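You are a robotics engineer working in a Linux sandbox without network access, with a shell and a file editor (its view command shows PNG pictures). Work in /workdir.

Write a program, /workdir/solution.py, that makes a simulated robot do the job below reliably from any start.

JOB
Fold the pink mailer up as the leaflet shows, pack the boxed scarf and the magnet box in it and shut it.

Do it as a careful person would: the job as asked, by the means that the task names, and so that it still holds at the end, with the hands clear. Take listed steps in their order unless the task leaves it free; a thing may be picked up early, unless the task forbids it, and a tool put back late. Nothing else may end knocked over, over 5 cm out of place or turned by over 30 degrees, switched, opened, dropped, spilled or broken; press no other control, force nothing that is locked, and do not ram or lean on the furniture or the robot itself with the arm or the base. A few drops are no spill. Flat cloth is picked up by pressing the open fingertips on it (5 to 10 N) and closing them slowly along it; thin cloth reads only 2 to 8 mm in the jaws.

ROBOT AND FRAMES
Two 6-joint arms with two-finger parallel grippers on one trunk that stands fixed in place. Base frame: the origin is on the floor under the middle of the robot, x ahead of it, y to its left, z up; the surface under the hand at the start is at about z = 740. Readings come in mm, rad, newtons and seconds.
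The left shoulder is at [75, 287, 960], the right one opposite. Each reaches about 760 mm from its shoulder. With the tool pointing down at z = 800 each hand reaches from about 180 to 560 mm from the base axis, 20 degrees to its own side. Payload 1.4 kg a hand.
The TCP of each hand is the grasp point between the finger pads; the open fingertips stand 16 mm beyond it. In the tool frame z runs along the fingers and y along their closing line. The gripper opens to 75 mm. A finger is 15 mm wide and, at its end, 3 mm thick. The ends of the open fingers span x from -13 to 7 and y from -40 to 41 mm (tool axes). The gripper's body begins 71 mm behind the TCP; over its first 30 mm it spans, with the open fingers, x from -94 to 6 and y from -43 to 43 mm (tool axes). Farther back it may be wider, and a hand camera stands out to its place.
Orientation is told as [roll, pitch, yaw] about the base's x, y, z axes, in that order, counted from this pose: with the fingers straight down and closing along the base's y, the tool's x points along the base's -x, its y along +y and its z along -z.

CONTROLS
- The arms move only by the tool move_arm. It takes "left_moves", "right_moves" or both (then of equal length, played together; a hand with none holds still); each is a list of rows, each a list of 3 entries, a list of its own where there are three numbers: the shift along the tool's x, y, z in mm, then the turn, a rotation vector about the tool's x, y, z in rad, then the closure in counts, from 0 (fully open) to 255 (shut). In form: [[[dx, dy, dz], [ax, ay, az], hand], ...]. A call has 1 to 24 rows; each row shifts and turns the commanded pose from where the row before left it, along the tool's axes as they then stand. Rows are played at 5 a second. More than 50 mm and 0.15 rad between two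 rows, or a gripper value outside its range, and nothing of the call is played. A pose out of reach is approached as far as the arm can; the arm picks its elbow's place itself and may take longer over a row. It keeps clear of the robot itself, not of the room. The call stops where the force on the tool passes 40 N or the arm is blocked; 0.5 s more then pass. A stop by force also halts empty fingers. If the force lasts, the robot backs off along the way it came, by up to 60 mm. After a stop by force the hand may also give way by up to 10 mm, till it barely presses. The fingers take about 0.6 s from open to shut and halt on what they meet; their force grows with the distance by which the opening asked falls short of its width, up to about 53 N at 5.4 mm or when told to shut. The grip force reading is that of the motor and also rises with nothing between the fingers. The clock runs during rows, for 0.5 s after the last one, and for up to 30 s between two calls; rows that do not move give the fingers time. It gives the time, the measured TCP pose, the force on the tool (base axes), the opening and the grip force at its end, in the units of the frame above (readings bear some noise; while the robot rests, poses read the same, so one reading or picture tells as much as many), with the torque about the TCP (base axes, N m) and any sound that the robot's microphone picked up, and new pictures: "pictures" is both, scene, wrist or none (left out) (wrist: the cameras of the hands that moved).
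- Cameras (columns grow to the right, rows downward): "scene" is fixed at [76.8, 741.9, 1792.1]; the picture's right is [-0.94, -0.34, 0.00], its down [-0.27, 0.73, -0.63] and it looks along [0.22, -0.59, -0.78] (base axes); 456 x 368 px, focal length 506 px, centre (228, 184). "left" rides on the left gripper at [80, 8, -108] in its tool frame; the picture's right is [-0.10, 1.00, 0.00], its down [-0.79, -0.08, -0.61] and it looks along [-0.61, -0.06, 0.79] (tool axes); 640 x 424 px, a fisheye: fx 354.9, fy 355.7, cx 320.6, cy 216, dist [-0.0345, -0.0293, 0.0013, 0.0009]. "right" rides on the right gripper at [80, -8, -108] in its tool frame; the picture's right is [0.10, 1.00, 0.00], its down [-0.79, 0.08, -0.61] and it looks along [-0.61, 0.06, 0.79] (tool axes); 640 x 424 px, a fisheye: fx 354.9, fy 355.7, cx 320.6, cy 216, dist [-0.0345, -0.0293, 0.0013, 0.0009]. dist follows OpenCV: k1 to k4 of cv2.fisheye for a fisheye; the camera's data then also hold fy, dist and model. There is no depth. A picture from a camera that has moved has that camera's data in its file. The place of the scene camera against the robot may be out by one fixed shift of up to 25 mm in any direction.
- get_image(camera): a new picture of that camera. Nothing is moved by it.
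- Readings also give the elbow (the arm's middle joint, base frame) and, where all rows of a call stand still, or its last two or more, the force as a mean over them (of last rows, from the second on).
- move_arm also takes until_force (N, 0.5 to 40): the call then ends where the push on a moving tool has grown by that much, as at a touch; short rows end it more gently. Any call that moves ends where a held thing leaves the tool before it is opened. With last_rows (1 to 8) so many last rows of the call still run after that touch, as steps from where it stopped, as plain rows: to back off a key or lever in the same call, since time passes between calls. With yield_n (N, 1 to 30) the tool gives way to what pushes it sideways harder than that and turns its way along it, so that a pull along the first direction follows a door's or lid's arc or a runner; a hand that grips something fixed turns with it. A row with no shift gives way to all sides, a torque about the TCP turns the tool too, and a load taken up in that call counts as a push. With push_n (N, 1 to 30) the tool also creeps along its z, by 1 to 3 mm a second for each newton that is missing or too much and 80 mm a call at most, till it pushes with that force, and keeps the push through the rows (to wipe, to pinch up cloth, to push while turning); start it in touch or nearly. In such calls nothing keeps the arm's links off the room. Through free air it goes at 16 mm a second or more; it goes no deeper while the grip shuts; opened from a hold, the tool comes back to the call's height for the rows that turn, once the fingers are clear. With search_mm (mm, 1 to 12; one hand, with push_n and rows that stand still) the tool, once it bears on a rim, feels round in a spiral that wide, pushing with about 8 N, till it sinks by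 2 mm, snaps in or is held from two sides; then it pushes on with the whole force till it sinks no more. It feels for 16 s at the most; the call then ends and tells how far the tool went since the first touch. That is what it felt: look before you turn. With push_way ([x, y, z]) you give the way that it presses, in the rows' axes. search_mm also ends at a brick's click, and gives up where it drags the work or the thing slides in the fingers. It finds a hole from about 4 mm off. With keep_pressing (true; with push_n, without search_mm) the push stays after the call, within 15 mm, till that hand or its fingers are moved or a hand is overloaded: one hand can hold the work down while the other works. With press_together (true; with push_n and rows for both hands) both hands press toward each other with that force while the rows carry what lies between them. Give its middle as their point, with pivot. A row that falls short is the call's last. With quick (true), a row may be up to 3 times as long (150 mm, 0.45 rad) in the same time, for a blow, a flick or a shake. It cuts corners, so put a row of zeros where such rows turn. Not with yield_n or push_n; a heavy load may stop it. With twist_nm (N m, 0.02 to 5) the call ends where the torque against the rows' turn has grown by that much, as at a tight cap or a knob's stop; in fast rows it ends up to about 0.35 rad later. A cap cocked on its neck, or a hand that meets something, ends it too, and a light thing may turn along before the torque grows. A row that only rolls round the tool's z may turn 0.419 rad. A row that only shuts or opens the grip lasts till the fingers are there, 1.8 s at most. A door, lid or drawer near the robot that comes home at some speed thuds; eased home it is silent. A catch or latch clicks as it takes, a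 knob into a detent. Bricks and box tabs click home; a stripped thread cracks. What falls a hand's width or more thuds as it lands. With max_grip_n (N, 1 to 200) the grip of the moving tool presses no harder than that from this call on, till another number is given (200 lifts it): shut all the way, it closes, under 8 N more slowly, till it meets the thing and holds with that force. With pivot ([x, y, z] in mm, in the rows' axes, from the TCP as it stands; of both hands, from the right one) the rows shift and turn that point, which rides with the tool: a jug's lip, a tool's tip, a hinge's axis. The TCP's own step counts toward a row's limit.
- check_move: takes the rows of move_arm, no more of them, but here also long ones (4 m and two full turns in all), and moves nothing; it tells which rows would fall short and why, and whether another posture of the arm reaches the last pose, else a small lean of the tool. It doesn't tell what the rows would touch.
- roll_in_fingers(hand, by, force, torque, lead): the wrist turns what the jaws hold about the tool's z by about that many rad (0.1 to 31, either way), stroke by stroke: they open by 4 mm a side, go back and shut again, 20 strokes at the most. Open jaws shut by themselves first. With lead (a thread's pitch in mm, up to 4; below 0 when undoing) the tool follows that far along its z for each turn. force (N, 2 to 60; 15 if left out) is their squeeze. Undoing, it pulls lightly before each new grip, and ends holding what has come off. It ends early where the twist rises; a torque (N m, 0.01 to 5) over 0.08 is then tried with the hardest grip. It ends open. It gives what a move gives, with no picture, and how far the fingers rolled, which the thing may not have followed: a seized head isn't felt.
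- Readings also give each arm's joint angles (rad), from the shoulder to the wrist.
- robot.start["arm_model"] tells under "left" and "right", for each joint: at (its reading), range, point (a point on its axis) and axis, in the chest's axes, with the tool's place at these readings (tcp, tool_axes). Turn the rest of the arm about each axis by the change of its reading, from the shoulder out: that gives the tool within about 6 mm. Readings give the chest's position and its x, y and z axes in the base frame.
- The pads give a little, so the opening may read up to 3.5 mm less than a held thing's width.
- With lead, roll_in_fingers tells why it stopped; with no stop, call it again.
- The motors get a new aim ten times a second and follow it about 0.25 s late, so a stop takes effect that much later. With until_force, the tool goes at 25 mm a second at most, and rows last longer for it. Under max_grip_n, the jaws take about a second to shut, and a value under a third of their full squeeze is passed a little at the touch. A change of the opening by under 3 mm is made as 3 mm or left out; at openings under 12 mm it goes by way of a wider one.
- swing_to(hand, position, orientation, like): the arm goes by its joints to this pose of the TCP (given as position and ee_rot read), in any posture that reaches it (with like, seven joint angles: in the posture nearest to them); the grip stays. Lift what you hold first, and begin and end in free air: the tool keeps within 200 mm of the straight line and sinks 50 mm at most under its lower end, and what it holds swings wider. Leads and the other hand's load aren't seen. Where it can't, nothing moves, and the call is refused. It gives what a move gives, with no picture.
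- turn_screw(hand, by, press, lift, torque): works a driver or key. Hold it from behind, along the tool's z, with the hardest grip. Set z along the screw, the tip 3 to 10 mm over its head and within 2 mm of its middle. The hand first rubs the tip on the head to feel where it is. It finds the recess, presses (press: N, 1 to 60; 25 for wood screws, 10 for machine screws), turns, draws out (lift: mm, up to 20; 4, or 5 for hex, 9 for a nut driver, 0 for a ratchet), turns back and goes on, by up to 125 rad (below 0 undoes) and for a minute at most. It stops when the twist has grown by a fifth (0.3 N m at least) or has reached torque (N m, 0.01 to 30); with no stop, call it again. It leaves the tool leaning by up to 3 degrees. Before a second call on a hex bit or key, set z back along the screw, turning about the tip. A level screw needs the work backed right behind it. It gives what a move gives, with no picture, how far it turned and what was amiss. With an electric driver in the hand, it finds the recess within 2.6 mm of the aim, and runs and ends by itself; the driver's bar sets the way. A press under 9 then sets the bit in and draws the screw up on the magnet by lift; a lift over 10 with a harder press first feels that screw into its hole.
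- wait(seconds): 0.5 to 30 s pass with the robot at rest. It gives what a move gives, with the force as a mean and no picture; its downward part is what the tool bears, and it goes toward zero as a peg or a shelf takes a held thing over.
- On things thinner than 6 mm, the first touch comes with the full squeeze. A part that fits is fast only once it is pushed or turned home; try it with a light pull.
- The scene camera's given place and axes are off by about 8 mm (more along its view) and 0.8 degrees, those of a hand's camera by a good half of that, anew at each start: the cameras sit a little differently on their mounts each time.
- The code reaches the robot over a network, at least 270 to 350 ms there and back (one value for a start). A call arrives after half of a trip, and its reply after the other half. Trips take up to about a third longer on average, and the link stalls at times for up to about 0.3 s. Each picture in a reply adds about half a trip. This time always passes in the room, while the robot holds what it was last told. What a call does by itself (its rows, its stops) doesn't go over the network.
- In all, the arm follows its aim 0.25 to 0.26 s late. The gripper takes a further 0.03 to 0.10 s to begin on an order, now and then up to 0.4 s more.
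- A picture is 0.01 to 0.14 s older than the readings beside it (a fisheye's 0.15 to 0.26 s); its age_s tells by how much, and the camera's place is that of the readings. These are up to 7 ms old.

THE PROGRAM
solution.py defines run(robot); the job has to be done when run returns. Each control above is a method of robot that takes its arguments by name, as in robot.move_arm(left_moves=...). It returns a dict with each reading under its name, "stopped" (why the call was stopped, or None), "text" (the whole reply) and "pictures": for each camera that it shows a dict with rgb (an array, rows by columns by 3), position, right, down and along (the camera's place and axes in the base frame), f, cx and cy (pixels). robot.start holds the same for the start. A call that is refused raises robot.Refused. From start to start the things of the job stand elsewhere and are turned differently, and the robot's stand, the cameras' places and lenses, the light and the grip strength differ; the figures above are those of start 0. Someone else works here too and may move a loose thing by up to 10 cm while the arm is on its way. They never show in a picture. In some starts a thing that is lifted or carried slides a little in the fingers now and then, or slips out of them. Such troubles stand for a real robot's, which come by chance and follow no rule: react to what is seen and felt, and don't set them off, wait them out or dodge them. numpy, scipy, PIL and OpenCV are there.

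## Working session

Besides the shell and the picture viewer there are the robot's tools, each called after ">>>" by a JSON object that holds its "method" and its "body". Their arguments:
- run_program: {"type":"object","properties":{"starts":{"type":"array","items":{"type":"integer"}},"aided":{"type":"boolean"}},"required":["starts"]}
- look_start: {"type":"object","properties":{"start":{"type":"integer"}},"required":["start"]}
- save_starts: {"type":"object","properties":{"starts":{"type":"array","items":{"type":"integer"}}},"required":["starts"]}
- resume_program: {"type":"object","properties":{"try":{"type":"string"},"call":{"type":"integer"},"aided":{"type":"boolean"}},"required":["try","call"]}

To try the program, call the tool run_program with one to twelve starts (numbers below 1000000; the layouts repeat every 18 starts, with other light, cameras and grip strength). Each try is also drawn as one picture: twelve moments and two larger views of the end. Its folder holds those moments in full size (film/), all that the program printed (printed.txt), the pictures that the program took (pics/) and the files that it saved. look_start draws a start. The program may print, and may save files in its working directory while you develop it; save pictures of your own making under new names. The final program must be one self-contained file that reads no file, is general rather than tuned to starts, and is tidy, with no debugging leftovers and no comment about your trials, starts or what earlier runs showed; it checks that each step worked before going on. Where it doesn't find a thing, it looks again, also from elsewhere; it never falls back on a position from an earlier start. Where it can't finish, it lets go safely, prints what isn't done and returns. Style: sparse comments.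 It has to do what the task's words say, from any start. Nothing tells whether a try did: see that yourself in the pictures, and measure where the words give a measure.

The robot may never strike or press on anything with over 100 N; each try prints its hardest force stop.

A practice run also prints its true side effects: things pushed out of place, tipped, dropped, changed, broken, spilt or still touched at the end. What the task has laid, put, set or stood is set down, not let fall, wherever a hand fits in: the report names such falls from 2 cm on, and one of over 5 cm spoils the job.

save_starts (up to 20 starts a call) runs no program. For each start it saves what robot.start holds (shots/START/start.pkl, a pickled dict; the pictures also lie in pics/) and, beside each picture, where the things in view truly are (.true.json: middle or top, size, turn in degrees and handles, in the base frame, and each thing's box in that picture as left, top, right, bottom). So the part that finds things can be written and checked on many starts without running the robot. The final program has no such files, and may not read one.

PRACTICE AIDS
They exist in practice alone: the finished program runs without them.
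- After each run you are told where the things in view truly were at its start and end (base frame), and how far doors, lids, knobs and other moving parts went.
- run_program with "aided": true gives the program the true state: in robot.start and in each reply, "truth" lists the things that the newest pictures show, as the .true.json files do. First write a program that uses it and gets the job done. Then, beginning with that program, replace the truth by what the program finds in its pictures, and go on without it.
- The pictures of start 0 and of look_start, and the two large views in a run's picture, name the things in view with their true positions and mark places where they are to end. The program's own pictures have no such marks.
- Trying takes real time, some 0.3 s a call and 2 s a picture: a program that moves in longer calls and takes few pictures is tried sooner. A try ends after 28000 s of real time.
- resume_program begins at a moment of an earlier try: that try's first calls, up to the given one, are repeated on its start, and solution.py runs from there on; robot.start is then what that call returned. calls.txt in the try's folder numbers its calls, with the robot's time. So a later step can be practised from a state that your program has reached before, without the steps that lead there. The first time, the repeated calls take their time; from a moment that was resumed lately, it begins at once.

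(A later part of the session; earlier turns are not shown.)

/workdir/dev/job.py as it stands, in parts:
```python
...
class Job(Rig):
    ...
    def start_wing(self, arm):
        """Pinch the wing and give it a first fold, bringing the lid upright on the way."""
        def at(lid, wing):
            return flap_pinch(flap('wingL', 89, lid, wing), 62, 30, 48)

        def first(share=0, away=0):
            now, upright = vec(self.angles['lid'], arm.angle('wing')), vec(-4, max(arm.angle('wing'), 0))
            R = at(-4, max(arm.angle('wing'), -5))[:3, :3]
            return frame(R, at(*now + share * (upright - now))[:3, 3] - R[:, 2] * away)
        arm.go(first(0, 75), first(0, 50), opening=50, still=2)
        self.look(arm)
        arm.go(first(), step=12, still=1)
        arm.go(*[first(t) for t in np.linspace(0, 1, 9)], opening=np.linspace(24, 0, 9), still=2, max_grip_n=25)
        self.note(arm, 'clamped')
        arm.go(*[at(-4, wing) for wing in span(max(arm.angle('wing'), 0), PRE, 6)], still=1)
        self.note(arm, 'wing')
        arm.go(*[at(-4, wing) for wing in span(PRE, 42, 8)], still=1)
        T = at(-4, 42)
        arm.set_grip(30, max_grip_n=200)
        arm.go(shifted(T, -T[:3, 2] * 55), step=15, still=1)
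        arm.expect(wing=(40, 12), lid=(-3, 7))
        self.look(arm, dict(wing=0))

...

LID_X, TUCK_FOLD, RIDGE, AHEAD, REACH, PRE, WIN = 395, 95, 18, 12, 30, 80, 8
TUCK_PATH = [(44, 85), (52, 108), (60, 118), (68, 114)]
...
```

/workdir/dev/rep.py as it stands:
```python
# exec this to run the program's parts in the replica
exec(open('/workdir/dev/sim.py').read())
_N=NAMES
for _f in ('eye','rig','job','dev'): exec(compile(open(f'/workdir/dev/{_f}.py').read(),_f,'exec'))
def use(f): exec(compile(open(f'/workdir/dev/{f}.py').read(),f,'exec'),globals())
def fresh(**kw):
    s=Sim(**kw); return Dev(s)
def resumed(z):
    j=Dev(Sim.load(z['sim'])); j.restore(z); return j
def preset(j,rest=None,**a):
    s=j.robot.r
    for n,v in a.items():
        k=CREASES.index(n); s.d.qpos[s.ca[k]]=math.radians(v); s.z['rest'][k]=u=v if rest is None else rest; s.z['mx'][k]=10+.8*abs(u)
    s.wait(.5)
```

```bash
cd /workdir && cat dev/rig.py dev/model.py
```

```text
TIP = vec(3, 0, 14.5)
UP = vec(0, 0, 1)
STIFFNESS = vec(300, 300, 300, 33, 20, 13) * 1000
TRUNK = vec(-60, -430, 835), vec(175, 430, 890)
MIRROR = np.diag([1.0, -1.0, 1.0, 1.0])
WANDER = np.array([dict(front=2, back=2, tuck=3, fear=2.5, bear=2.5, wing=4).get(c.rstrip('LR'), 1) for c in CREASES])


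class Trouble(Exception):
    pass


def cs(deg):
    return math.cos(math.radians(deg)), math.sin(math.radians(deg))


def tool(point, z, x, at=TIP):
    z = unit(z)
    x = unit(x - z * (z @ x))
    R = np.c_[x, np.cross(z, x), z]
    return frame(R, np.asarray(point, float) - R @ at)


def pose(point, ahead, inward, camera, at=TIP):
    """The tool with its point `at` here, the fingers tipped ahead and inward, the camera on this bearing."""
    z = vec(math.tan(math.radians(ahead)), -math.tan(math.radians(inward)), -1)
    return tool(point, z, vec(*cs(camera), 0), at)


def shifted(T, by):
    return frame(T[:3, :3], T[:3, 3] + by)


def between(A, B, step, turn=0.12):
    w, d = rv(A[:3, :3].T @ B[:3, :3]), B[:3, 3] - A[:3, 3]
    n = max(1, math.ceil(np.linalg.norm(d) / step), math.ceil(np.linalg.norm(w) / turn))
    return [frame(A[:3, :3] @ rm(w * k / n), A[:3, 3] + d * k / n) for k in range(1, n + 1)]


def closure(opening):
    return int(round(255 * (1 - min(max(opening, 0), 75) / 75)))


class Arm:
    """Poses are in the mailer's frame, mirrored for the right arm so that +y is the arm's own side."""

    def __init__(self, rig, name):
        self.rig, self.name, self.s = rig, name, SIDE[name]
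        self.offset = np.zeros(6)
        self.sag = np.zeros(6)
        self.brace = np.zeros(3)
        self.holding = 0
        self.lens = None
        self.seen = False
        self.aim = self.read()
        self.grip = closure(self.opening)

    @property
    def opening(self):
        return self.rig.last[self.name + '_opening']

    @property
    def other(self):
        return self.rig.right if self.s > 0 else self.rig.left

    def crease(self, name):
        return name if name in PANELS else part(name, self.s)

    def angle(self, name):
        return self.rig.angles[self.crease(name)]

    def expect(self, **creases):
        """Note where a move should have left these creases: an angle and its spread for each."""
        for name, (angle, spread) in creases.items():
            self.rig.angles[self.crease(name)], self.rig.spread[self.crease(name)] = angle, spread

    def own(self, T):
        return T if self.s > 0 else MIRROR @ T @ MIRROR

    def read(self):
        last = self.rig.last
        return frame(Rot.from_euler('xyz', last[self.name + '_ee_rot']).as_matrix() @ R0, last[self.name + '_position'])

    def q(self):
        return joints(self.name, self.read())[0]

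    def in_base(self):
        return links(self.name, self.q() + self.offset)[-1]

    def pose(self):
        return self.own(inv(self.rig.mailer) @ self.in_base())

    def tip(self, at=TIP):
        return apply(self.pose(), at)

    def solve(self, T):
        return joints(self.name, self.rig.mailer @ self.own(T))[0] - self.offset

    def slack(self, T):
        U = self.rig.mailer @ self.own(T)
        V = links(self.name, self.solve(T))[-1]
        camera = apply(V, [80, 8 * self.s, -117])
        gap = np.linalg.norm(camera - np.clip(camera, *TRUNK)) - 40
        return min(joints(self.name, U)[1], joints(self.name, V)[1], gap / 150)

    def within_reach(self, T):
        """T itself, or T leaned a little about the fingertip where the arm would pass a limit or meet the trunk."""
        tip = apply(T, TIP)

        def lean(w):
            return frame(rm(w), tip - rm(w) @ tip) @ T
        for _ in range(40):
            slack = self.slack(T)
            if slack > 0.015:
                return T
            T = lean(0.018 * unit([self.slack(lean(w)) - slack + 1e-9 for w in np.eye(3) * .004]))
        raise Trouble(f'the {self.name} arm does not reach {tip.round()}')

    def route(self, poses, step):
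        out, A, self.brace = [], self.aim, np.zeros(3)
        for T in map(self.within_reach, poses):
            q = np.clip(self.solve(T) + self.sag, LIMITS[:, 0] + .01, LIMITS[:, 1] - .01)
            B = links(self.name, q)[-1]
            leg = between(A, B, step)
            if min(joints(self.name, U)[1] for U in leg) < 0:
                q0, leg = joints(self.name, A)[0], [A]
                for t in np.linspace(0, 1, 2 + int(abs(q - q0).max() / .08))[1:]:
                    leg += between(leg[-1], links(self.name, q0 + t * (q - q0))[-1], step)
                leg = leg[1:]
            out.append(leg)
            A = B
        return out

    def go(self, *poses, **how):
        return self.rig.go({self: poses}, **how)

    def settle(self, T, tries=2, **how):
        self.rig.settle({self: T}, tries, **how)

    def set_grip(self, opening, rows=2, **how):
        self.grip = closure(opening)
        return self.rig.play({self: [(self.aim, self.grip)] * rows}, **how)

    def press(self, force, by=(0, 0, 0), rows=6, **how):
        """Push on what lies below with this force while sliding by so much, braced against the joints' give."""
        q = self.q()
        J = np.array([apply(links(self.name, q + d)[-1] - links(self.name, q)[-1], TIP) for d in np.eye(6) * .001]) * 1000
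        before, self.brace = self.brace, J[:, 2] / STIFFNESS @ J * [-.7, -.7, 0] * max(force - 5, 0)
        by = self.rig.mailer[:3, :3] @ (vec(1, self.s, 1) * by) + self.brace - before
        done = self.rig.press({self: by}, force, rows, **how)
        self.holding = force if done and 'keep_pressing' in how else 0
        return done

    def level(self, by):
        """Pressing lets the robot's own aim creep down; take its height from the readings again."""
        self.aim = shifted(self.aim, UP * (self.read()[2, 3] + by - self.aim[2, 3]))

    def resync(self):
        """At rest in free air the hand is where it was told, unless a stop has reset the robot's own aim."""
        gap = inv(self.aim) @ self.read()
        self.rig.gap(self, gap)
        if np.linalg.norm(rv(gap[:3, :3])) > .045 or np.linalg.norm(gap[:3, 3]) > 10:
            self.aim, self.sag = self.read(), np.zeros(6)

    def rise(self, by):
        self.sag, start = np.zeros(6), self.read()[2, 3]
        for _ in range(4):
            path, self.brace = between(self.aim, shifted(self.aim, UP * by - self.brace), 12), np.zeros(3)
            self.rig.play({self: [(T, self.grip) for T in path + path[-1:]]})
            if self.read()[2, 3] > start + 5:
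                break
        self.level(1)


class Rig:
    def __init__(self, robot):
        self.robot, self.last = robot, robot.start
        self.mailer = np.eye(4)
        self.angles = dict.fromkeys(CREASES, 0.0)
        self.spread = dict.fromkeys(CREASES, 1.0)
        self.left, self.right = Arm(self, 'left'), Arm(self, 'right')
        self.arms = (self.left, self.right)
        self.heard = ''
        self.drift = 2

    def go(self, targets, step=30, opening=None, still=0, **how):
        """Take each arm through its poses; opening is one number or one for each pose."""
        legs = {arm: arm.route(poses, step) for arm, poses in targets.items()}
        paths = {}
        for arm, route in legs.items():
            grips = [arm.grip] * len(route) if opening is None else \
                [closure(o) for o in np.broadcast_to(opening, len(route))]
            paths[arm], before = [], arm.grip
            for leg, grip in zip(route, grips):
                paths[arm] += [(T, round(before + (grip - before) * (k + 1) / len(leg))) for k, T in enumerate(leg)]
                before = grip
        n = max(map(len, paths.values())) + still
        return self.play({arm: p + p[-1:] * (n - len(p)) for arm, p in paths.items()}, **how)

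    def settle(self, targets, tries=2, near=1.2, **how):
        """Bring each arm to rest at its pose, making up for sag and friction."""
        targets = {arm: arm.within_reach(T) for arm, T in targets.items()}
        self.go({arm: [T] for arm, T in targets.items()}, still=2, **how)
        for _ in range(tries):
            if all(np.linalg.norm(arm.tip() - apply(T, TIP)) < near for arm, T in targets.items()):
                break
            for arm, T in targets.items():
                arm.sag = np.clip(arm.sag + 0.9 * (arm.solve(T) - arm.q()), -.06, .06)
            self.go({arm: [T] for arm, T in targets.items()}, still=2)

    def set_grips(self, opening, rows=3, **how):
        return self.play({arm: [(arm.aim, closure(opening))] * rows for arm in self.arms}, **how)

    def press(self, shifts, force, rows, **how):
        self.drift = 12
        way = sum(arm.in_base()[:3, :3].T @ -UP for arm in shifts) / len(shifts)
        paths = {arm: [(shifted(arm.aim, by * (k + 1) / rows), arm.grip) for k in range(rows)]
                 for arm, by in shifts.items()}
        return self.play(paths, push_n=force, push_way=unit(way).tolist(), **how)

    def play(self, paths, **how):
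        """Send the rows; False if the robot cut them short."""
        n, first = len(next(iter(paths.values()))), 0
        while first < n:
            rows = {}
            for arm, path in paths.items():
                rows[arm.name + '_moves'] = moves = []
                for T, grip in path[first:first + 24]:
                    T = between(arm.aim, T, 48, .145)[0]
                    d = inv(arm.aim) @ T
                    moves.append([d[:3, 3].tolist(), rv(d[:3, :3]).tolist(), int(grip)])
                    arm.aim, arm.grip = T, grip
            self.last = self.robot.move_arm(**rows, pictures='none', **how)
            text = self.last['text']
            self.heard += ' '.join(line for line in text.split('\n') if line.startswith(('heard', 'sound')))
            short = bool(self.last['stopped']) or 'out of reach' in text or 'would meet' in text
            for arm in paths:
                arm.holding = 0
                if short:
                    arm.aim, arm.brace = arm.read(), np.zeros(3)
                elif 'push_n' in how:
                    arm.level(-how['push_n'] / 3)
            slipped = re.search(r'stopped in row (\d+).*left the tool', text)
            for arm in self.arms:
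                if arm.holding and self.last['stopped']:
                    force, arm.aim, arm.brace = arm.holding, arm.read(), np.zeros(3)
                    arm.press(force / 2, rows=3)
                    arm.press(force, rows=4, keep_pressing=True)
            if short and not slipped:
                return False
            first += int(slipped[1]) if slipped else 24
        return True

    def picture(self, arm):
        return View(self.robot.get_image(camera=arm.name)['pictures'][arm.name])

    def look(self, arm, *mishaps):
        """Bring the mailer's place and folds up to date; mishaps are other angles that the creases may stand at."""
        view, spread = self.picture(arm), vec(*self.spread.values())
        spread = np.minimum(np.hypot(spread, WANDER), np.maximum(spread, 4 * WANDER))
        camera, hidden = inv(self.mailer) @ arm.in_base() @ arm.lens, gripper_mask(view, arm.lens, arm.opening)
        guesses = [{**self.angles, **{arm.crease(c): angle for c, angle in m.items()}} for m in ({}, *mishaps)]
        loose = max(self.drift, 5 if arm.seen else 15)
        fit, self.angles = max(((perceive(view, hidden, camera, vec(*guess.values()), loose, spread), guess)
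                                for guess in guesses), key=lambda pair: pair[0]['score'])
        found = fit['hits'].sum() > max(25, .45 * fit['shown'].sum())
        if found:
            self.fuse(arm, fit['camera'] @ inv(arm.lens))
            self.angles, spread = dict(zip(CREASES, fit['angles'])), np.minimum(spread, 2 * fit['doubt'])
        self.spread, self.fit = dict(zip(CREASES, spread)), fit
        return found

    def fuse(self, arm, hand):
        """Share what a picture told of the hand's place between the mailer's place and the arm's offsets."""
        M, q = self.mailer, arm.q()
        if arm.seen:
            self.drift = max(self.drift, np.linalg.norm((M @ hand - arm.in_base())[:2, 3]) - 6)
        loose = np.radians(vec(.3, .5, .5, .9, .9, .9) if arm.seen else vec(2, 2, 2, 3, 3, 3))

        def place(x):
            return M @ frame(rz(x[2]), [x[0], x[1], 0])

        def misfit(x):
            offset = joints(arm.name, place(x) @ hand)[0] - q
            return np.r_[(offset - arm.offset) / loose, offset / .08, x / (self.drift * vec(1, 1, .35))]

        self.mailer = place(least_squares(misfit, np.zeros(3), diff_step=None).x)
        arm.offset = joints(arm.name, self.mailer @ hand)[0] - q
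        arm.seen, self.drift = True, 3


# The mailer's die line in its own frame: origin under the middle of the floor panel, x toward the lid.
CARD = 2.7
TABLE = 740.0
WALL_X, WALL_Y, WALL_H, TOP_W, INNER_H = 54.0, 88.0, 61.3, 7.0, 58.4
EAR_Y, WING_Y, LID_L, TUCK_L = 85.3, 77.5, 104.4, 54.3


def die_line():
    """name: (parent, point on the crease, crease axis, outline); a third number 1 starts a cut edge."""
    notch = [(-114.3 + 10.5 * math.sin(a), -10.5 * math.cos(a), 1) for a in np.linspace(0, math.pi, 7)]
    corner = [(259, 71.6, 1), (266.5, 67.3, 1), (272, 61, 1), (274, 55, 1)]
    panels = {
        'floor': (None, (0, 0), (1, 0), [(-54, -88, 0), (54, -88, 0), (54, 88, 0), (-54, 88, 0)]),
        'front': ('floor', (-54, 0), (0, 1),
                  [(-54, -85.3, 0), (-54, 85.3, 0), (-114.3, 85.3, 1)] + notch[::-1] + [(-114.3, -85.3, 0)]),
        'back': ('floor', (54, 0), (0, -1), [(54, -85.3, 0), (115.3, -85.3, 0), (115.3, 85.3, 0), (54, 85.3, 0)]),
        'lid': ('back', (115.3, 0), (0, -1), [(115.3, -77.5, 0), (219.7, -77.5, 0), (219.7, 77.5, 0), (115.3, 77.5, 0)]),
        'tuck': ('lid', (219.7, 0), (0, -1),
                 [(219.7, -72.3, 1)] + [(x, -y, c) for x, y, c in corner] + corner[::-1] + [(219.7, 72.3, 0)])}
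    half = {
        'fear': ('front', 85.3, [(-57, 85.3, 1), (-57, 130.5, 1), (-61, 134.5, 1), (-96.5, 134.5, 1), (-110.8, 110, 1),
                                 (-112.5, 85.3, 0)]),
        'bear': ('back', 85.3, [(57, 85.3, 1), (57, 130.5, 1), (61, 134.5, 1), (97.2, 134.5, 1), (111.3, 110, 1),
                                (112.8, 85.3, 0)]),
        'outer': ('floor', 88, [(-55.3, 88, 1), (-55.3, 149.3, 0), (55.3, 149.3, 1), (55.3, 88, 0)]),
        'top': ('outer', 149.3, [(-51.4, 149.3, 1), (-51.1, 156.3, 0), (51.1, 156.3, 1), (51.4, 149.3, 0)]),
        'inner': ('top', 156.3, [(-51.1, 156.3, 1), (-48.3, 214.7, 1), (-39, 214.7, 0), (-17, 214.7, 1), (17, 214.7, 0),
                                 (39, 214.7, 1), (48.3, 214.7, 1), (51.1, 156.3, 0)]),
        'wing': ('lid', 77.5, [(117.3, 77.5, 0), (119.7, 88.3, 1), (125.2, 98.6, 1), (136, 110.5, 1), (149.4, 121, 1),
                               (161.8, 128.7, 1), (194.5, 128.7, 1), (212.6, 77.5, 0)])}
    for s in (1, -1):
        for name, (parent, y, outline) in half.items():
            panels[part(name, s)] = (part(parent, s) if parent in half else parent, (0, s * y), (s, 0),
                                     [(a, s * b, c) for a, b, c in outline])
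    return panels


def part(name, s):
    return name + ('L' if s > 0 else 'R')


PANELS = die_line()
CREASES = [n for n in PANELS if n != 'floor']


def fold(angles):
    """Each panel's move from the flat blank to these crease angles (degrees)."""
    out = {'floor': np.eye(4)}
    for name in CREASES:
        parent, at, axis, _ = PANELS[name]
        R, p = rm(vec(*axis, 0) * math.radians(angles.get(name, 0))), vec(*at, CARD / 2)
        out[name] = out[parent] @ frame(R, p - R @ p)
    return out
```

```bash
cd /workdir && cat dev/dev.py dev/x9.py dev/x10.py dev/var.py dev/f2.sh tmp/v.sh tmp/l.sh dev/film.py
```

```text
# ---- development only: truth, logs, resume, replica
import pickle, sys, glob, traceback, os
np.set_printoptions(precision=1, suppress=True, linewidth=170)
TN = {'front wall': 'front', 'back wall': 'back', 'lid': 'lid', 'tuck flap': 'tuck'}
for _a, _b in (('left', 'L'), ('right', 'R')):
    TN.update({_a + ' ' + k: v + _b for k, v in (('front ear', 'fear'), ('back ear', 'bear'), ('outer wall', 'outer'), ('wall top', 'top'), ('inner wall', 'inner'), ('lid wing', 'wing'))})
IDS = {(385, 270): 0, (508, 365): 1, (441, 331): 2, (455, 356): 3, (388, 288): 4, (502, 302): 5, (438, 378): 6, (431, 229): 7, (367, 272): 8, (460, 415): 9, (496, 217): 10, (449, 257): 11, (518, 343): 12, (505, 341): 13, (527, 293): 14, (498, 335): 15, (524, 275): 16, (457, 341): 17}
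def start_id(robot):
    for t in robot.start.get('truth', []):
        if t['name'] == 'boxed scarf': return IDS.get((int(t['centre'][0]), int(t['centre'][1])))
def brief(a): return ' '.join(f'{k}{v:.0f}' for k, v in a.items() if abs(v) > 1.5)
def overlay(view, camera, angles, k=2):
    im = cv2.resize(view.rgb[..., ::-1], None, fx=k, fy=k, interpolation=cv2.INTER_CUBIC); S = Sight(view)
    i, local, _, _, pink = S.outline(camera, angles); at = S.place(camera, angles, i, local)[2]
    for p, c in zip((at + .5) * k - .5, pink): cv2.circle(im, (int(p[0] * 16), int(p[1] * 16)), 20, (255, 0, 0) if c else (0, 120, 255), -1, cv2.LINE_AA, 4)
    return im
class Tap:
    def __init__(s, robot): s.r = robot; s.start = robot.start; s.n = 0; s.Refused = robot.Refused; s.truth = {}; s.things = {}; s.eat(robot.start)
    def eat(s, r):
        if 'sim' in r: s.truth = dict(r['sim']['ang']); s.sim = r['sim']
        for t in r.get('truth', []):
            if 'now' in t: s.truth[TN[t['name'][12:]]] = t['now']
            else: s.things[t['name']] = t
    def __getattr__(s, name):
        f = getattr(s.r, name)
        if not callable(f): return f
        def call(**kw):
            r = f(**kw); s.n += 1; s.eat(r)
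            for l in r['text'].split('\n'):
                if l and not l.startswith(('clock', 'left_', 'right_', 'chest', 'left joints', 'right joints', 'stops so far')) and name != 'get_image': print('   !', s.n, l[:200])
            return r
        return call
class Dev(Job):
    AIDED = True
    def __init__(s, robot):
        s.replica = 'sim' in robot.start
        super().__init__(Tap(robot)); s.shots = []; s.states = []; s.id = start_id(robot); s.done = None; s.rng = np.random.default_rng(1)
        if not s.replica and robot.start['clock'] > 0:
            for f in sorted(glob.glob('/workdir/runs/*/states.pkl'))[::-1]:
                hit = [z for z in pickle.load(open(f, 'rb')) if abs(z['clock'] - robot.start['clock']) < .11 and np.allclose(z['pos'], robot.start['left_position'] + robot.start['right_position'], atol=.6)]
                if hit: s.restore(hit[-1]); print('resumed', f, s.done); break
            else: raise SystemExit('no state')
    def state(s, name):
        return dict(done=name, n=s.robot.n, id=s.id, truth=dict(s.robot.truth), things=s.robot.things, clock=s.last['clock'], pos=s.last['left_position'] + s.last['right_position'],
                    rig=pickle.dumps({k: v for k, v in s.__dict__.items() if k in s.KEEP}), arms=pickle.dumps([{k: v for k, v in a.__dict__.items() if k != 'rig'} for a in s.arms]))
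    KEEP = ('bias', 'drift', 'mailer', 'angles', 'heard', 'spread', 'first')
    def restore(s, z):
        s.__dict__.update(pickle.loads(z['rig'])); s.done, s.robot.n, s.id = z['done'], z['n'], z['id']; s.robot.truth = {**z['truth'], **s.robot.truth}; s.robot.things = {**z['things'], **s.robot.things}
        for a, d in zip(s.arms, pickle.loads(z['arms'])): a.__dict__.update(d)
    def mark(s, name):
        s.last = s.robot.wait(seconds=.5); z = s.state(name); print(f'=== {name} call {s.robot.n} t {s.last["clock"]:.0f}', brief(s.robot.truth or s.angles))
        if s.replica:
            z['sim'] = s.robot.r.dump(); print('   hits', ' '.join(f'{k}={v[0]:.0f}@{v[1]}' for k, v in s.robot.r.hits.items())); s.robot.r.hits.clear(); z['frame'] = len(s.robot.r.film or []); print('   frame', z['frame'])
        s.states.append(z)
    def save(s):
        if not s.replica: pickle.dump(s.states, open('states.pkl', 'wb')); pickle.dump(s.shots, open('shots.pkl', 'wb'))
    def true_mailer(s):
        if s.replica: M = s.robot.sim['M']; return frame(rz(math.degrees(math.atan2(M[1, 0], M[0, 0]))), [*M[:2, 3], 740])
        if 'pink mailer' not in s.robot.things: return s.mailer
        t = s.robot.things['pink mailer']; return frame(rz(t['yaw'] + 90), [*t['centre'][:2], 740])
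    def where(s):
        if s.replica: M = s.robot.sim['M']; return f'M {M[:2,3].round()} {math.degrees(math.atan2(M[1,0],M[0,0])):.0f} tilt {math.degrees(math.acos(min(1,M[2,2]))):.0f}'
        t = s.robot.things.get('pink mailer'); return f"M {t['centre'][:2]} {t['yaw']+90:.0f} tilt {t['tilt']}" if t else ''
    def note(s, arm, text='', pic=True):
        if pic and not s.replica:
            r = s.robot.get_image(camera=arm.name); s.shots.append(dict(n=s.robot.n, arm=arm.name, pic=r['pictures'][arm.name], camera=inv(s.mailer) @ arm.in_base() @ arm.lens, lens=arm.lens, truth=dict(s.robot.truth), note=text, things=dict(s.robot.things)))
        print(f' {s.robot.n}' + (f' f{len(s.robot.r.film)}' if s.replica else ''), f'{arm.name[0]} {text} tip', arm.tip(), 'o', arm.opening, 'g', round(s.last.get(arm.name + '_grip_force')), 'F', s.last[arm.name + '_contact_force'], brief(s.robot.truth), s.where())
    def gap(s, arm, g):
        a, d = np.degrees(np.linalg.norm(rv(g[:3, :3]))), np.linalg.norm(g[:3, 3])
        if a > 2.58 or d > 10: print(f' {s.robot.n} {arm.name[0]} gap {a:.1f} {d:.1f} RESYNC')
    def true_item(s, name):
        if s.replica: M = s.robot.sim['items'][name]; return frame(rz(math.degrees(math.atan2(M[1, 0], M[0, 0]))), M[:3, 3]), math.degrees(math.acos(min(1, M[2, 2])))
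        t = s.robot.things.get(name, dict(yaw=0, centre=(0, 0, 0), tilt=0)); return frame(rz(t['yaw']), t['centre']), t['tilt']
    def find(s, arm, name, around, reach):
        if s.replica:
            s.last = s.robot.wait(seconds=.5); sim = s.robot.sim; V = arm.in_base() @ inv(sim['hand'][arm.name]) @ sim['items'][name]
            U = frame(rz(math.degrees(math.atan2(V[1, 0], V[0, 0]))), V[:3, 3] + UP * ITEMS[name][2] / 2)
            if np.linalg.norm(U[:2, 3] - around[:2]) > reach: U = None
        else:
            pic = s.robot.get_image(camera=arm.name)['pictures'][arm.name]; view = View(pic); camera = arm.in_base() @ arm.lens
            U, q = spot(view, camera, gripper_mask(view, arm.lens, arm.opening), ITEMS[name], around, reach)
            s.shots.append(dict(n=s.robot.n, arm=arm.name, pic=pic, base=camera, lens=arm.lens, opening=arm.opening, item=name, around=around, reach=reach, U=U, q=q, things=dict(s.robot.things), truth=dict(s.robot.truth), camera=inv(s.mailer) @ camera))
            print(f'    q {q:.2f}', end='')
            if q < .42: U = None
        T, tilt = s.true_item(name); yaw = lambda U: round(math.degrees(math.atan2(U[1, 0], U[0, 0])) % 180)
        print(f' {s.robot.n} {arm.name[0]} find {name}', *(() if U is None else (U[:3, 3], yaw(U))), 'true', T[:3, 3], yaw(T), 'tilt', round(tilt), 'in box', apply(inv(s.true_mailer()), T[:3, 3]))
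        return U
    def lies_inside(s, arm, name, top):
        if s.replica: return np.linalg.norm(apply(inv(s.true_mailer()), s.true_item(name)[0][:3, 3])[:2]) < 30
        s.note(arm, 'inside ' + name); return super().lies_inside(arm, name, top)
    def survey(s):
        if s.replica:
            s.mailer = s.true_mailer(); s.go({a: [pose((-30, 110, 110), 10, 15, 180)] for a in s.arms}, still=1)
            for a in s.arms: s.look(a)
        else: super().survey()
    def calibrate(s):
        print('survey', s.mailer[:2, 3], round(math.degrees(math.asin(s.mailer[1, 0]))), s.where()); super().calibrate()
    def picture(s, arm):
        r = s.robot.get_image(camera=arm.name); s.pic = r['pictures'][arm.name]
        s.fresh = {TN[t['name'][12:]]: t['now'] for t in r.get('truth', []) if 'now' in t}
        return View(s.pic)
    def look(s, arm, *mishaps):
        before = arm.tip(); text = ''
        if s.replica:
            s.last = s.robot.wait(seconds=.5); sim = s.robot.sim; s.angles.update(sim['ang']); found = True
            U = inv(s.true_mailer()) @ sim['hand'][arm.name] @ frame(rm(s.rng.normal(size=3) * .003), s.rng.normal(size=3) * .5); s.fuse(arm, U)
        else:
            z = dict(arm=arm.name, camera=inv(s.mailer) @ arm.in_base() @ arm.lens, lens=arm.lens, prior=dict(s.angles), spread=dict(s.spread), drift=s.drift, mishaps=mishaps, opening=arm.opening, by=[f.name for f in traceback.extract_stack()[-4:-1]], mailer=s.mailer, base=arm.in_base() @ arm.lens)
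            found = super().look(arm, *mishaps); r = s.fit
            z.update(n=s.robot.n, pic=s.pic, truth=dict(s.robot.truth), fresh=s.fresh, things=dict(s.robot.things), fit=r, found=found); s.shots.append(z)
            text = f"{r['hits'].sum():.0f}/{r['shown'].sum():.0f}" + ('' if found else ' NOTFOUND')
            bad = {k: v for k, v in s.fresh.items() if abs(v - s.angles[k]) > 5}
            if bad: text += ' WRONG ' + ' '.join(f'{k}{s.angles[k]:.0f}/{v:.0f}' for k, v in bad.items())
            if s.AIDED and s.fresh and s.done in s.LATE and (not found or any(abs(v - s.angles[k]) > 12 for k, v in bad.items())):
                s.angles.update(s.fresh); text += ' FALLBACK'
        print(f' {s.robot.n} {arm.name[0]} look', text, 'tip', arm.tip(), 'moved', arm.tip() - before, brief(s.robot.truth or s.angles), s.where(), '' if s.replica else f'est {s.mailer[:2, 3].round()} {math.degrees(math.asin(s.mailer[1, 0])):.0f}')
        return found
    LATE = ('s_pack', 's_centre', 's_wings', 's_crease', 's_tuck', 's_in')
def harness(robot, body, cls=Dev):
    keep = sys.stdout; sys.stdout = open('out.txt', 'w', buffering=1); job = None
    try: job = cls(robot); body(job)
    except BaseException: traceback.print_exc(file=sys.stdout, limit=-4); print(traceback.format_exc()[-300:], file=keep)
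    finally:
        if job: job.save()
        sys.stdout.close(); sys.stdout = keep

def s_survey(j): j.survey(); j.square(nearer_only=True); j.first = int(j.mailer[1, 3] > 5)
def s_back(j): j.back_wall(j.arms[j.first])
def s_front(j):
    j.front_wall(j.arms[j.first])
    if j.replica: preset(j, 83, front=88); preset(j, 83, back=74); preset(j, lid=0)
def s_ears1(j): w = j.arms[j.first]; j.hold_floor(w.other); j.fold_ears(w); j.park(w); j.unhold(w.other)
def s_ears2(j): w = j.arms[j.first].other; j.hold_floor(w.other); j.fold_ears(w, 84)
def s_side1(j): w = j.arms[j.first]; j.fold_side(w.other); j.unhold(w); w.expect(fear=(82, 14)); j.hold_wall(w.other)
def s_side2(j): j.fold_side(j.arms[j.first])
def s_seat(j):
    w = j.arms[j.first]; j.lean_lid(w); j.leave_wall(w.other)
    for a in (w, w.other): j.inspect(a); j.park(a)
def s_pack(j):
    try: j.pack('boxed scarf', CARD); j.pack('magnet box', CARD + 18)
    except Trouble as e:
        print('=== PACK FAILED', e); j.set_grips(60, max_grip_n=200); j.park(*j.arms)
def s_centre(j): j.first = j.arms.index(j.centre())
def s_wing1(j): w = j.arms[j.first].other; j.fold_wing(w)
def s_wing2(j): w = j.arms[j.first]; j.steady(w.other); j.leave_wall(w); j.fold_wing(w)
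def s_tuck(j): w = j.arms[j.first]; j.fold_tuck(w); j.park(w); j.leave_wall(w.other)
def s_in(j): j.tuck_in(j.arms[j.first])
STEPS = [s_survey, s_back, s_front, s_ears1, s_ears2, s_side1, s_side2, s_seat, s_pack, s_centre, s_wing1, s_wing2, s_tuck, s_in]
def body(j, until=None):
    names = [f.__name__ for f in STEPS]
    for f in STEPS[names.index(j.done) + 1 if j.done else 0:]:
        f(j); j.mark(f.__name__)
        if f.__name__ == until: break
def run(robot): harness(robot, body)
exec(open('/workdir/dev/x9.py').read().replace('def run(robot)', 'def run0(robot)'))
def run(robot):
    def b(j):
        names = [f.__name__ for f in STEPS]; f = STEPS[names.index(j.done) + 1]; f(j); j.mark(f.__name__)
    harness(robot, b)
# python dev/var.py script from until tags [override ...]: replica runs, two at a time; the last override's states are kept with SAVE=1
import sys,io,contextlib,os,re
os.environ['OMP_NUM_THREADS']=os.environ['OPENBLAS_NUM_THREADS']='1'
exec(open('/workdir/dev/rep.py').read()); use(sys.argv[1])
CASES=dict(a=dict(at=(381,-130),mu=(.8,.45),mp=1.3,seed=0),b=dict(at=(481,20),mu=(.8,.45),mp=1.3,seed=1),c=dict(at=(331,-80),mu=(1.1,.45),mp=1.0,seed=2),d=dict(at=(381,70),mu=(.9,.35),mp=1.15,seed=3),
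  e=dict(at=(431,-30),mu=(1.,.55),mp=1.4,seed=4),f=dict(at=(431,20),mu=(.8,.4),mp=1.1,seed=5),g=dict(at=(481,-80),mu=(1.,.45),mp=1.2,seed=6),h=dict(at=(431,-130),mu=(.9,.5),mp=1.2,seed=7))
frm,until,tags=sys.argv[2:5]; overs=sys.argv[5:] or ['']
def one(t):
    tag,over=t; buf=io.StringIO()
    with contextlib.redirect_stdout(buf):
        exec(over,globals()); np.set_printoptions(precision=1, suppress=True, linewidth=170)
        j=fresh(**CASES[tag]) if frm=='-' else resumed(pickle.load(open(f'/workdir/tmp/st_{tag}_{frm}.pkl','rb')))
        if 'PRE' in globals(): PRE(j)
        try: body(j,until)
        except Trouble as e: print('=== TROUBLE',e,[f.name for f in traceback.extract_tb(e.__traceback__)][3:],brief(j.robot.truth)); print('   hits',' '.join(f'{k}={v[0]:.0f}@{v[1]}' for k, v in j.robot.r.hits.items()))
        except Exception: print('=== '+traceback.format_exc(limit=-3))
    if over==overs[-1]:
        if os.environ.get('SAVE','1')=='1':
            for z in j.states: pickle.dump(z,open(f'/workdir/tmp/st_{tag}_{z["done"]}.pkl','wb'))
        pickle.dump((j.robot.r.dump(),j.robot.r.film),open(f'/workdir/tmp/film_{tag}.pkl','wb'))
    open(f'/workdir/tmp/{tag}.txt','w').write(buf.getvalue())
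    keep=os.environ.get('SHOW','===|hits|!')
    return '\n'.join(tag+' '+l[:int(os.environ.get('W',230))] for l in buf.getvalue().split('\n') if re.search(keep,l) and l.strip()!='hits')
import multiprocessing as mp
with mp.get_context('fork').Pool(2,maxtasksperchild=1) as P:
    jobs=[(t,o) for o in overs for t in tags]
    for (t,o),r in zip(jobs,P.imap(one,jobs,1)):
        if t==tags[0] and o: print('##',o[:150])
        print(r,flush=True)
sed 's/\(outer\|top\|inner\|fear\|bear\)[LR]-\?[0-9\/]* *//g; s/front\(89\|90\) //; s/back\(89\|90\) //; s/ tilt 0//; s/ moved \[[^]]*\]//; s/  */ /g; s/\[ /[/g; s/wing/w/g; s/tuck\([0-9-]\)/t\1/g; s/[^ ]*=[0-2]@[0-9]* *//g; s/, /,/g'
# v.sh run from to
sed -n "/=== $2/,/=== ${3:-zzz}/p" runs/$1/out.txt | sed 's/\.0\b//g; s/ tilt 0//; s/ moved \[[^]]*\]//; s/ est .*//; s/wing[LR]-[0-9]* //; s/  */ /g; s/\[ /[/g; s/fear/f/g; s/bear/b/g; s/outer/o/g; s/inner/i/g; s/top/t/g; s/front/F/; s/back/B/; s/, /,/g' | cut -c1-${W:-190}
# l.sh run from to : compact, without side-wall angles
sed -n "/=== $2/,/=== ${3:-zzz}/p" runs/$1/out.txt | sed 's/\.0\b//g; s/ tilt 0//; s/ moved \[[^]]*\]//; s/\(outer\|top\|inner\|fear\|bear\)[LR]-\?[0-9\/]* //g; s/  */ /g; s/\[ /[/g; s/front\(89\|90\) //; s/front/F/; s/back/B/; s/wing/w/g; s/tuck\([0-9-]\)/t\1/g; s/, /,/g; s/ est \[/ e[/; s/; the commanded.*//; s/(the readings.*//; s/the force on the tool passed its limit//' | cut -c1-${W:-170}
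# python dev/film.py tag frames views [span] [at]
import sys
exec(open('/workdir/dev/sim.py').read())
b,film=pickle.load(open(f'/workdir/tmp/film_{sys.argv[1]}.pkl','rb')); s=Sim.load(b); s.film=film
fr=[min(i,len(film)-1) for i in eval(sys.argv[2])]
s.sheet(fr,eval(sys.argv[3]),span=float(sys.argv[4]) if len(sys.argv)>4 else 420,at=eval(sys.argv[5]) if len(sys.argv)>5 else (0,0,70),size=280,cols=5)
```

```bash
cd /workdir && sed -i 's/, PRE, WIN = /, WING_FOLD, WIN = /; s/0), PRE, 6)/0), WING_FOLD, 6)/; s/span(PRE, 42, 8)/span(WING_FOLD, 42, 8)/' dev/job.py && grep -n "PRE\b" dev/job.py; sed -i "s/LATE = .*/LATE = ('s_pack', 's_centre', 's_wing1', 's_wing2', 's_tuck', 's_in')/" dev/dev.py; sed -n 292,340p dev/job.py; time (SHOW='===|hits|!|wing tip|clamped|creased|tuck tip|ridge|fork|lowered|home' W=400 python dev/var.py x9 s_pack s_in ac "MU=(.5,.45)" | sh dev/f2.sh)
```

```text
        def at(angle):
            lean = along([(0, self.angles[WALL[end]]), (40, 86), (100, 86), (160, 78)], angle)[0]
            return pose(ear_point(end, lean, angle, 19, 32, 4.5), *along(SWEEP[end], angle))
        first = min(arm.angle(EAR[end]), 20) - 30
        wide = shifted(at(first), (end * 8, 42, 8))
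        arm.go(pose((end * 25, 190, 110), 5, 28, 240), shifted(wide, (0, 20, 55)), wide, opening=0, still=2)
        self.look(arm)
        arm.settle(shifted(at(first), (end * 6, 26, 0)), tries=1, near=3)
        arm.go(*[at(t) for t in span(first, last, 10)], step=12, still=1)
        if last > 150:
            arm.settle(at(last), near=2.5)
            self.robot.wait(seconds=4)
        self.note(arm, 'swept')
        arm.go(*[at(a) for a in span(last, 60, 14)[1:]])
        arm.go(shifted(at(60), (0, 45, 30)), shifted(at(60), (-10 * end, 65, 75)))
        arm.expect(**{EAR[end]: (70, 27), WALL[end]: (80, 7)})

    def nudge(self, arm, end):
        """Push a wall upright from outside, the back one by the lid's wing."""
        def at(angle):
            if end < 0:
                return pose(ear_point(-1, angle, 0, 42, -12, 4.5), 22, 25, 245)
            F = fold({**self.angles, 'back': angle, 'wingL': arm.angle('wing')})
            return pose(apply(F['wingL'], [176, 113, -3]), -3, 42, 95)
        first = self.angles['back'] - 10 if end > 0 else self.angles['front'] - 22
        arm.go(pose((0, 200, 140), 5, 30, 170), shifted(at(first), (0, 55, 35)), at(first), opening=0, still=1)
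        arm.go(*[at(a) for a in span(first, 97, 6)], step=10, still=1)
        self.note(arm, 'nudged', False)
        arm.go(*[at(a) for a in span(97, 68, 6)], shifted(at(68), (0, 55, 35)), step=15)
        arm.expect(**{WALL[end]: (87, 6)})

    def fold_ears(self, arm, upright=0, square=85):
        """Get one side's ears in at right angles, and the front and back walls at least this upright."""
        swept = []
        for tries in range(12):
            self.inspect(arm)
            ears = [end for end in EAR if arm.angle(EAR[end]) < square - swept.count(end)]
            walls = [end for end in ears[:1] or WALL if self.angles[WALL[end]] < (76 if ears else upright) - tries / 2]
            if walls:
                self.nudge(arm, walls[0])
            elif ears:
                lightly = arm.angle(EAR[ears[0]]) > 60 and ears[0] not in swept
                self.sweep_ear(arm, ears[0], 135 if lightly else 160)
                swept.append(ears[0])
            else:
                return
        raise Trouble('the ears would not stay folded in')

    def lift_side(self, arm):
## MU=(.5,.45)
a === s_centre call 333 t 523 lid-14 wL-30 
a hits r_f0:=35@30 r_f0:=24@29
a 339 f85 l clamped tip [60.9 107.9 125.6] o 3.0 g 26 F [13.4,1.4,1.6] back91 lid-6 wL-5 M [394. -4.] 0
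a 340 f101 l w tip [30.6 82.2 129.1] o 3.0 g 26 F [-6.2,8.6,-0.1] lid-5 wL79 M [394. -5.] 0
a 348 f145 l creased 100 tip [60.9 68.9 131.3] o 45.6 g 0 F [8.4,6.2,2.6] lid-9 wL111 M [395. -5.] -0 tilt 1
a 349 f157 l creased 170 tip [69.1 48.4 130.4] o 8.0 g 4 F [-11.9,6.3,0.1] lid-11 wL170 M [396. -7.] -1 tilt 1
a === s_w1 call 356 t 564 lid-12 wL102 
a hits r_f0:=40@152 r_f0:=26@79 l_f0:wL=20@82 l_f0:lid=5@154 l_f1:lid=5@158 
a 372 f255 r clamped tip [59.3 108.4 124.8] o 3.0 g 26 F [12.9,-1.5,1.0] lid-5 wL102 M [396. -6.] -1
a 373 f271 r w tip [28.7 80.5 129. ] o 3.0 g 26 F [-5.3,-6.6,-0.8] lid-5 wL102 wR79 M [395. -6.] -1
a 382 f318 r creased 100 tip [60.2 67.5 131.6] o 45.6 g 0 F [9.8,-6.4,2.5] lid-8 wL102 wR109 M [398. -5.] 0 tilt 1
a 383 f330 r creased 170 tip [68.8 47.8 131. ] o 8.1 g 4 F [-11.0,-6.6,0.7] lid-10 wL102 wR170 M [399. -3.] 1 tilt 1
a === s_w2 call 390 t 618 lid-11 wL102 wR102
a hits r_f0:=30@207 r_f0:=24@207 GAP w2-w2=9@201 l_f0:=47@325 l_f0:=29@277 r_f0:wR=8@266 r_f0:lid=7@331 
a 395 f399 r tuck tip [52.8 41.6 169.6] o 2.9 g 53 F [2.2,-2.5,8.9] lid-12 t92 wL102 wR102 M [399. -3.] 1
a === s_tuck call 404 t 643 lid-9 t52 wL102 wR102
a hits l_f0:=34@396 l_f0:=27@407 r_f0:tuck=16@398 GAP w2-fing1_2=36@411 GAP w2-fing-1_2=37@405
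a 412 f468 l ridge tip [-12.1 89. 62.7] o 9.3 g 2 F [4.3,1.3,19.8] lid-9 t52 wL102 wR102 M [397. -4.] 0
a 417 f498 r fork (np.float64(-0.417280675788664),82) tip [47.7 12.9 182.6] o 31.7 g 1 F [11.1,7.4,9.5] t74 wL102 wR102 M [397. -4.] -0
a 418 f515 r fork (44,85) tip [-26.3 11.5 127.3] o 36.6 g 1 F [5.8,6.9,5.1] lid47 t75 wL102 wR102 M [397. -4.] -0
a 419 f522 r fork (52,108) tip [-28.1 11.7 108.2] o 39.3 g 2 F [-4.8,1.7,8.5] lid57 t84 wL101 wR102 M [398. -5.] 0
a 420 f529 r fork (60,118) tip [-27.6 12.8 93.7] o 42.4 g 3 F [-5.6,1.3,9.2] lid66 t83 wL101 wR102 M [400. -5.] 1
a 421 f536 r fork (68,114) tip [-26.5 13.4 80.9] o 51.7 g 2 F [-4.2,0.6,8.2] lid74 t75 wL101 wR102 M [402. -5.] 2
a 422 f545 r lowered tip [-40.6 11.4 72.9] o 48.0 g 1 F [-2.4,-5.5,3.2] back91 lid82 t52 wL101 wR102 M [402. -6.] 2
a 423 f553 r home tip [-44. 11.8 67.3] o 48.0 g 0 F [7.1,4.5,11.9] back91 lid87 t45 wL101 wR102 M [402. -6.] 2
a === s_in call 435 t 690 lid48 t48 wL101 wR102
a hits l_f0:=27@533 r_f0:tuck=8@526 GAP rail-fing-1_2=18@554 r_f0:lid=13@553
c === s_centre call 339 t 527 lid-15 wL-30 
c hits r_f0:=33@34 r_f0:=29@28
c 345 f79 l clamped tip [59.8 109.3 125.4] o 3.0 g 26 F [12.4,2.0,1.2] lid-6 wL-5 M [392. -0.] 3
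c 346 f95 l w tip [28.7 84.6 128. ] o 3.0 g 26 F [-6.6,8.5,-0.2] lid-5 wL79 M [392. -1.] 3
c 355 f142 l creased 100 tip [58.9 66.8 132. ] o 45.6 g 0 F [4.9,5.4,2.0] lid-9 wL114 M [392. -0.] 3 tilt 1
c 356 f154 l creased 170 tip [67.2 46. 131.3] o 7.9 g 2 F [-11.3,4.8,0.1] lid-11 wL171 M [392. -1.] 3 tilt 1
c === s_w1 call 363 t 569 lid-11 wL104 
c hits r_f0:=36@73 r_f0:=31@105 l_f0:wL=20@76 l_f0:tuck=4@155 l_f0:lid=3@151 
c 379 f253 r clamped tip [58.7 110. 124.3] o 3.0 g 26 F [13.6,-1.3,0.9] lid-5 wL103 M [392. -1.] 3
c 380 f269 r w tip [26.5 82.4 128.1] o 3.0 g 26 F [-5.2,-6.7,-1.8] lid-5 wL103 wR79 M [391. -2.] 2
c 389 f316 r creased 100 tip [58.9 66.7 131.4] o 45.6 g 0 F [12.4,-5.2,2.0] lid-8 wL103 wR114 M [393. -2.] 3 tilt 1
c 390 f328 r creased 170 tip [66.9 45.9 131.4] o 7.9 g 3 F [-11.9,-5.0,-0.2] lid-10 wL103 wR171 M [394. -1.] 3 tilt 1
c === s_w2 call 397 t 624 lid-11 wL103 wR104
c hits r_f0:=29@191 r_f0:=30@201 GAP w2-w2=19@198 l_f0:=37@321 l_f0:=28@266 r_f0:wR=7@264 r_f0:lid=3@325 
c 402 f397 r tuck tip [53.3 41.1 169.1] o 2.9 g 53 F [2.4,-2.8,8.5] lid-14 t95 wL103 wR104 M [394. 1.] 3
c === s_tuck call 411 t 649 lid-10 t54 wL103 wR104
c hits l_f0:=31@395 l_f0:=26@405 r_f0:tuck=18@396 GAP w2-fing1_2=34@409 GAP w2-fing-1_2=34@404
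c 419 f466 l ridge tip [-12.2 89.2 62.7] o 9.3 g 2 F [3.8,0.8,19.5] lid-10 t54 wL103 wR104 M [393. 0.] 3
c 424 f496 r fork (np.float64(-1.3512219574269189),82) tip [49. 12.8 181.7] o 32.0 g 0 F [11.3,7.9,8.4] lid-2 t76 wL103 wR104 M [393. -0.] 3
c 425 f515 r fork (44,85) tip [-25.2 11.3 127.4] o 36.5 g 1 F [6.1,6.6,4.4] lid46 t77 wL103 wR103 M [393. -0.] 3
c 426 f522 r fork (52,108) tip [-25.2 11.1 108.7] o 39.3 g 2 F [-3.9,1.5,7.9] lid55 t93 wL103 wR103 M [393. -0.] 3
c 427 f529 r fork (60,118) tip [-24.8 11.3 95.3] o 42.5 g 4 F [-5.4,1.0,10.4] lid63 t97 wL103 wR103 M [394. -0.] 3
c 428 f536 r fork (68,114) tip [-24.9 11.5 82.6] o 51.8 g 4 F [-4.9,0.4,10.4] lid71 t88 wL103 wR103 M [395. -1.] 4
c 429 f545 r lowered tip [-41.2 10.3 72.4] o 48.0 g 1 F [-3.0,-5.1,2.6] lid83 t55 wL103 wR103 M [395. -1.] 4
c 430 f553 r home tip [-43.9 10.8 67.2] o 47.9 g 0 F [6.6,4.5,12.4] back91 lid87 t45 wL103 wR103 M [395. -1.] 4
c === s_in call 442 t 697 lid49 t50 wL103 wR103
c hits l_f0:=25@535 r_f0:tuck=16@537 GAP rail-fing-1_2=16@554 r_f0:lid=17@537
real	1m4.582s
user	1m54.786s
sys	0m0.236s
```

```bash
cd /workdir && python dev/film.py a "[498,507,515,519,522,526,529,533,536,545]" "[(-90,0)]" 260 "(0,0,110)" && cat dev/fork.py
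```

```text
FORK = False
def fork(self):
    def at(wing, lid=None, away=0):
        c, s = cs(wing)
        opening = 30 * s + np.interp(wing, (90, 125), (12, 4))
        inward = np.interp(wing, (45, 90, 125), (0, WIN, 4))
        T = tool((72, WING_Y + 30 * c - inward + away, 30 * s + 1), vec(-cs(FSLOT)[0], -cs(FSLOT)[1], 0), vec(-1, 1, 0), TIP - [0, opening / 2, 0])
        return (flap('lid', self.angles['back'], 0, self.angles['lid']) if lid is None else flap('lid', 89, 0, lid)) @ T, opening
    self.go({arm: [at(45, None, 60)[0], at(45, None, 40)[0]] for arm in self.arms}, opening=at(45)[1], still=2)
    for arm in self.arms: self.look(arm)
    for arm in self.arms: arm.settle(at(45, None, 22)[0], 1)
    poses, openings = zip(*[at(w) for w in span(45, FW, 8)])
    self.go({arm: poses for arm in self.arms}, opening=openings, step=10, still=2)
    self.note(self.left, 'forked')
    for a, b in ((5, 40), (40, FL)):
        self.go({arm: [at(FW, t)[0] for t in span(a, b, 5)] for arm in self.arms}, step=10, still=2)
        self.note(self.left, f'forked {b}')
    self.robot.wait(seconds=5)
    self.go({arm: [shifted(at(FW, FL - 8)[0], (0, 12, 3)), shifted(at(FW, FL - 8)[0], (0, 60, 25))] for arm in self.arms}, step=10, still=1)
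    for arm in self.arms: self.look(arm)
    self.park(*self.arms)
FSLOT, FW, FL = 62, 115, 72
def s_crease(j):
    if not FORK: j.crease_wings()
def s_tuck(j):
    j.fold_tuck(j.left)
    if FORK: j.park(j.left); j.leave_ridge(j.right); fork(j); j.hold_ridge(j.right, 0, 12)
```

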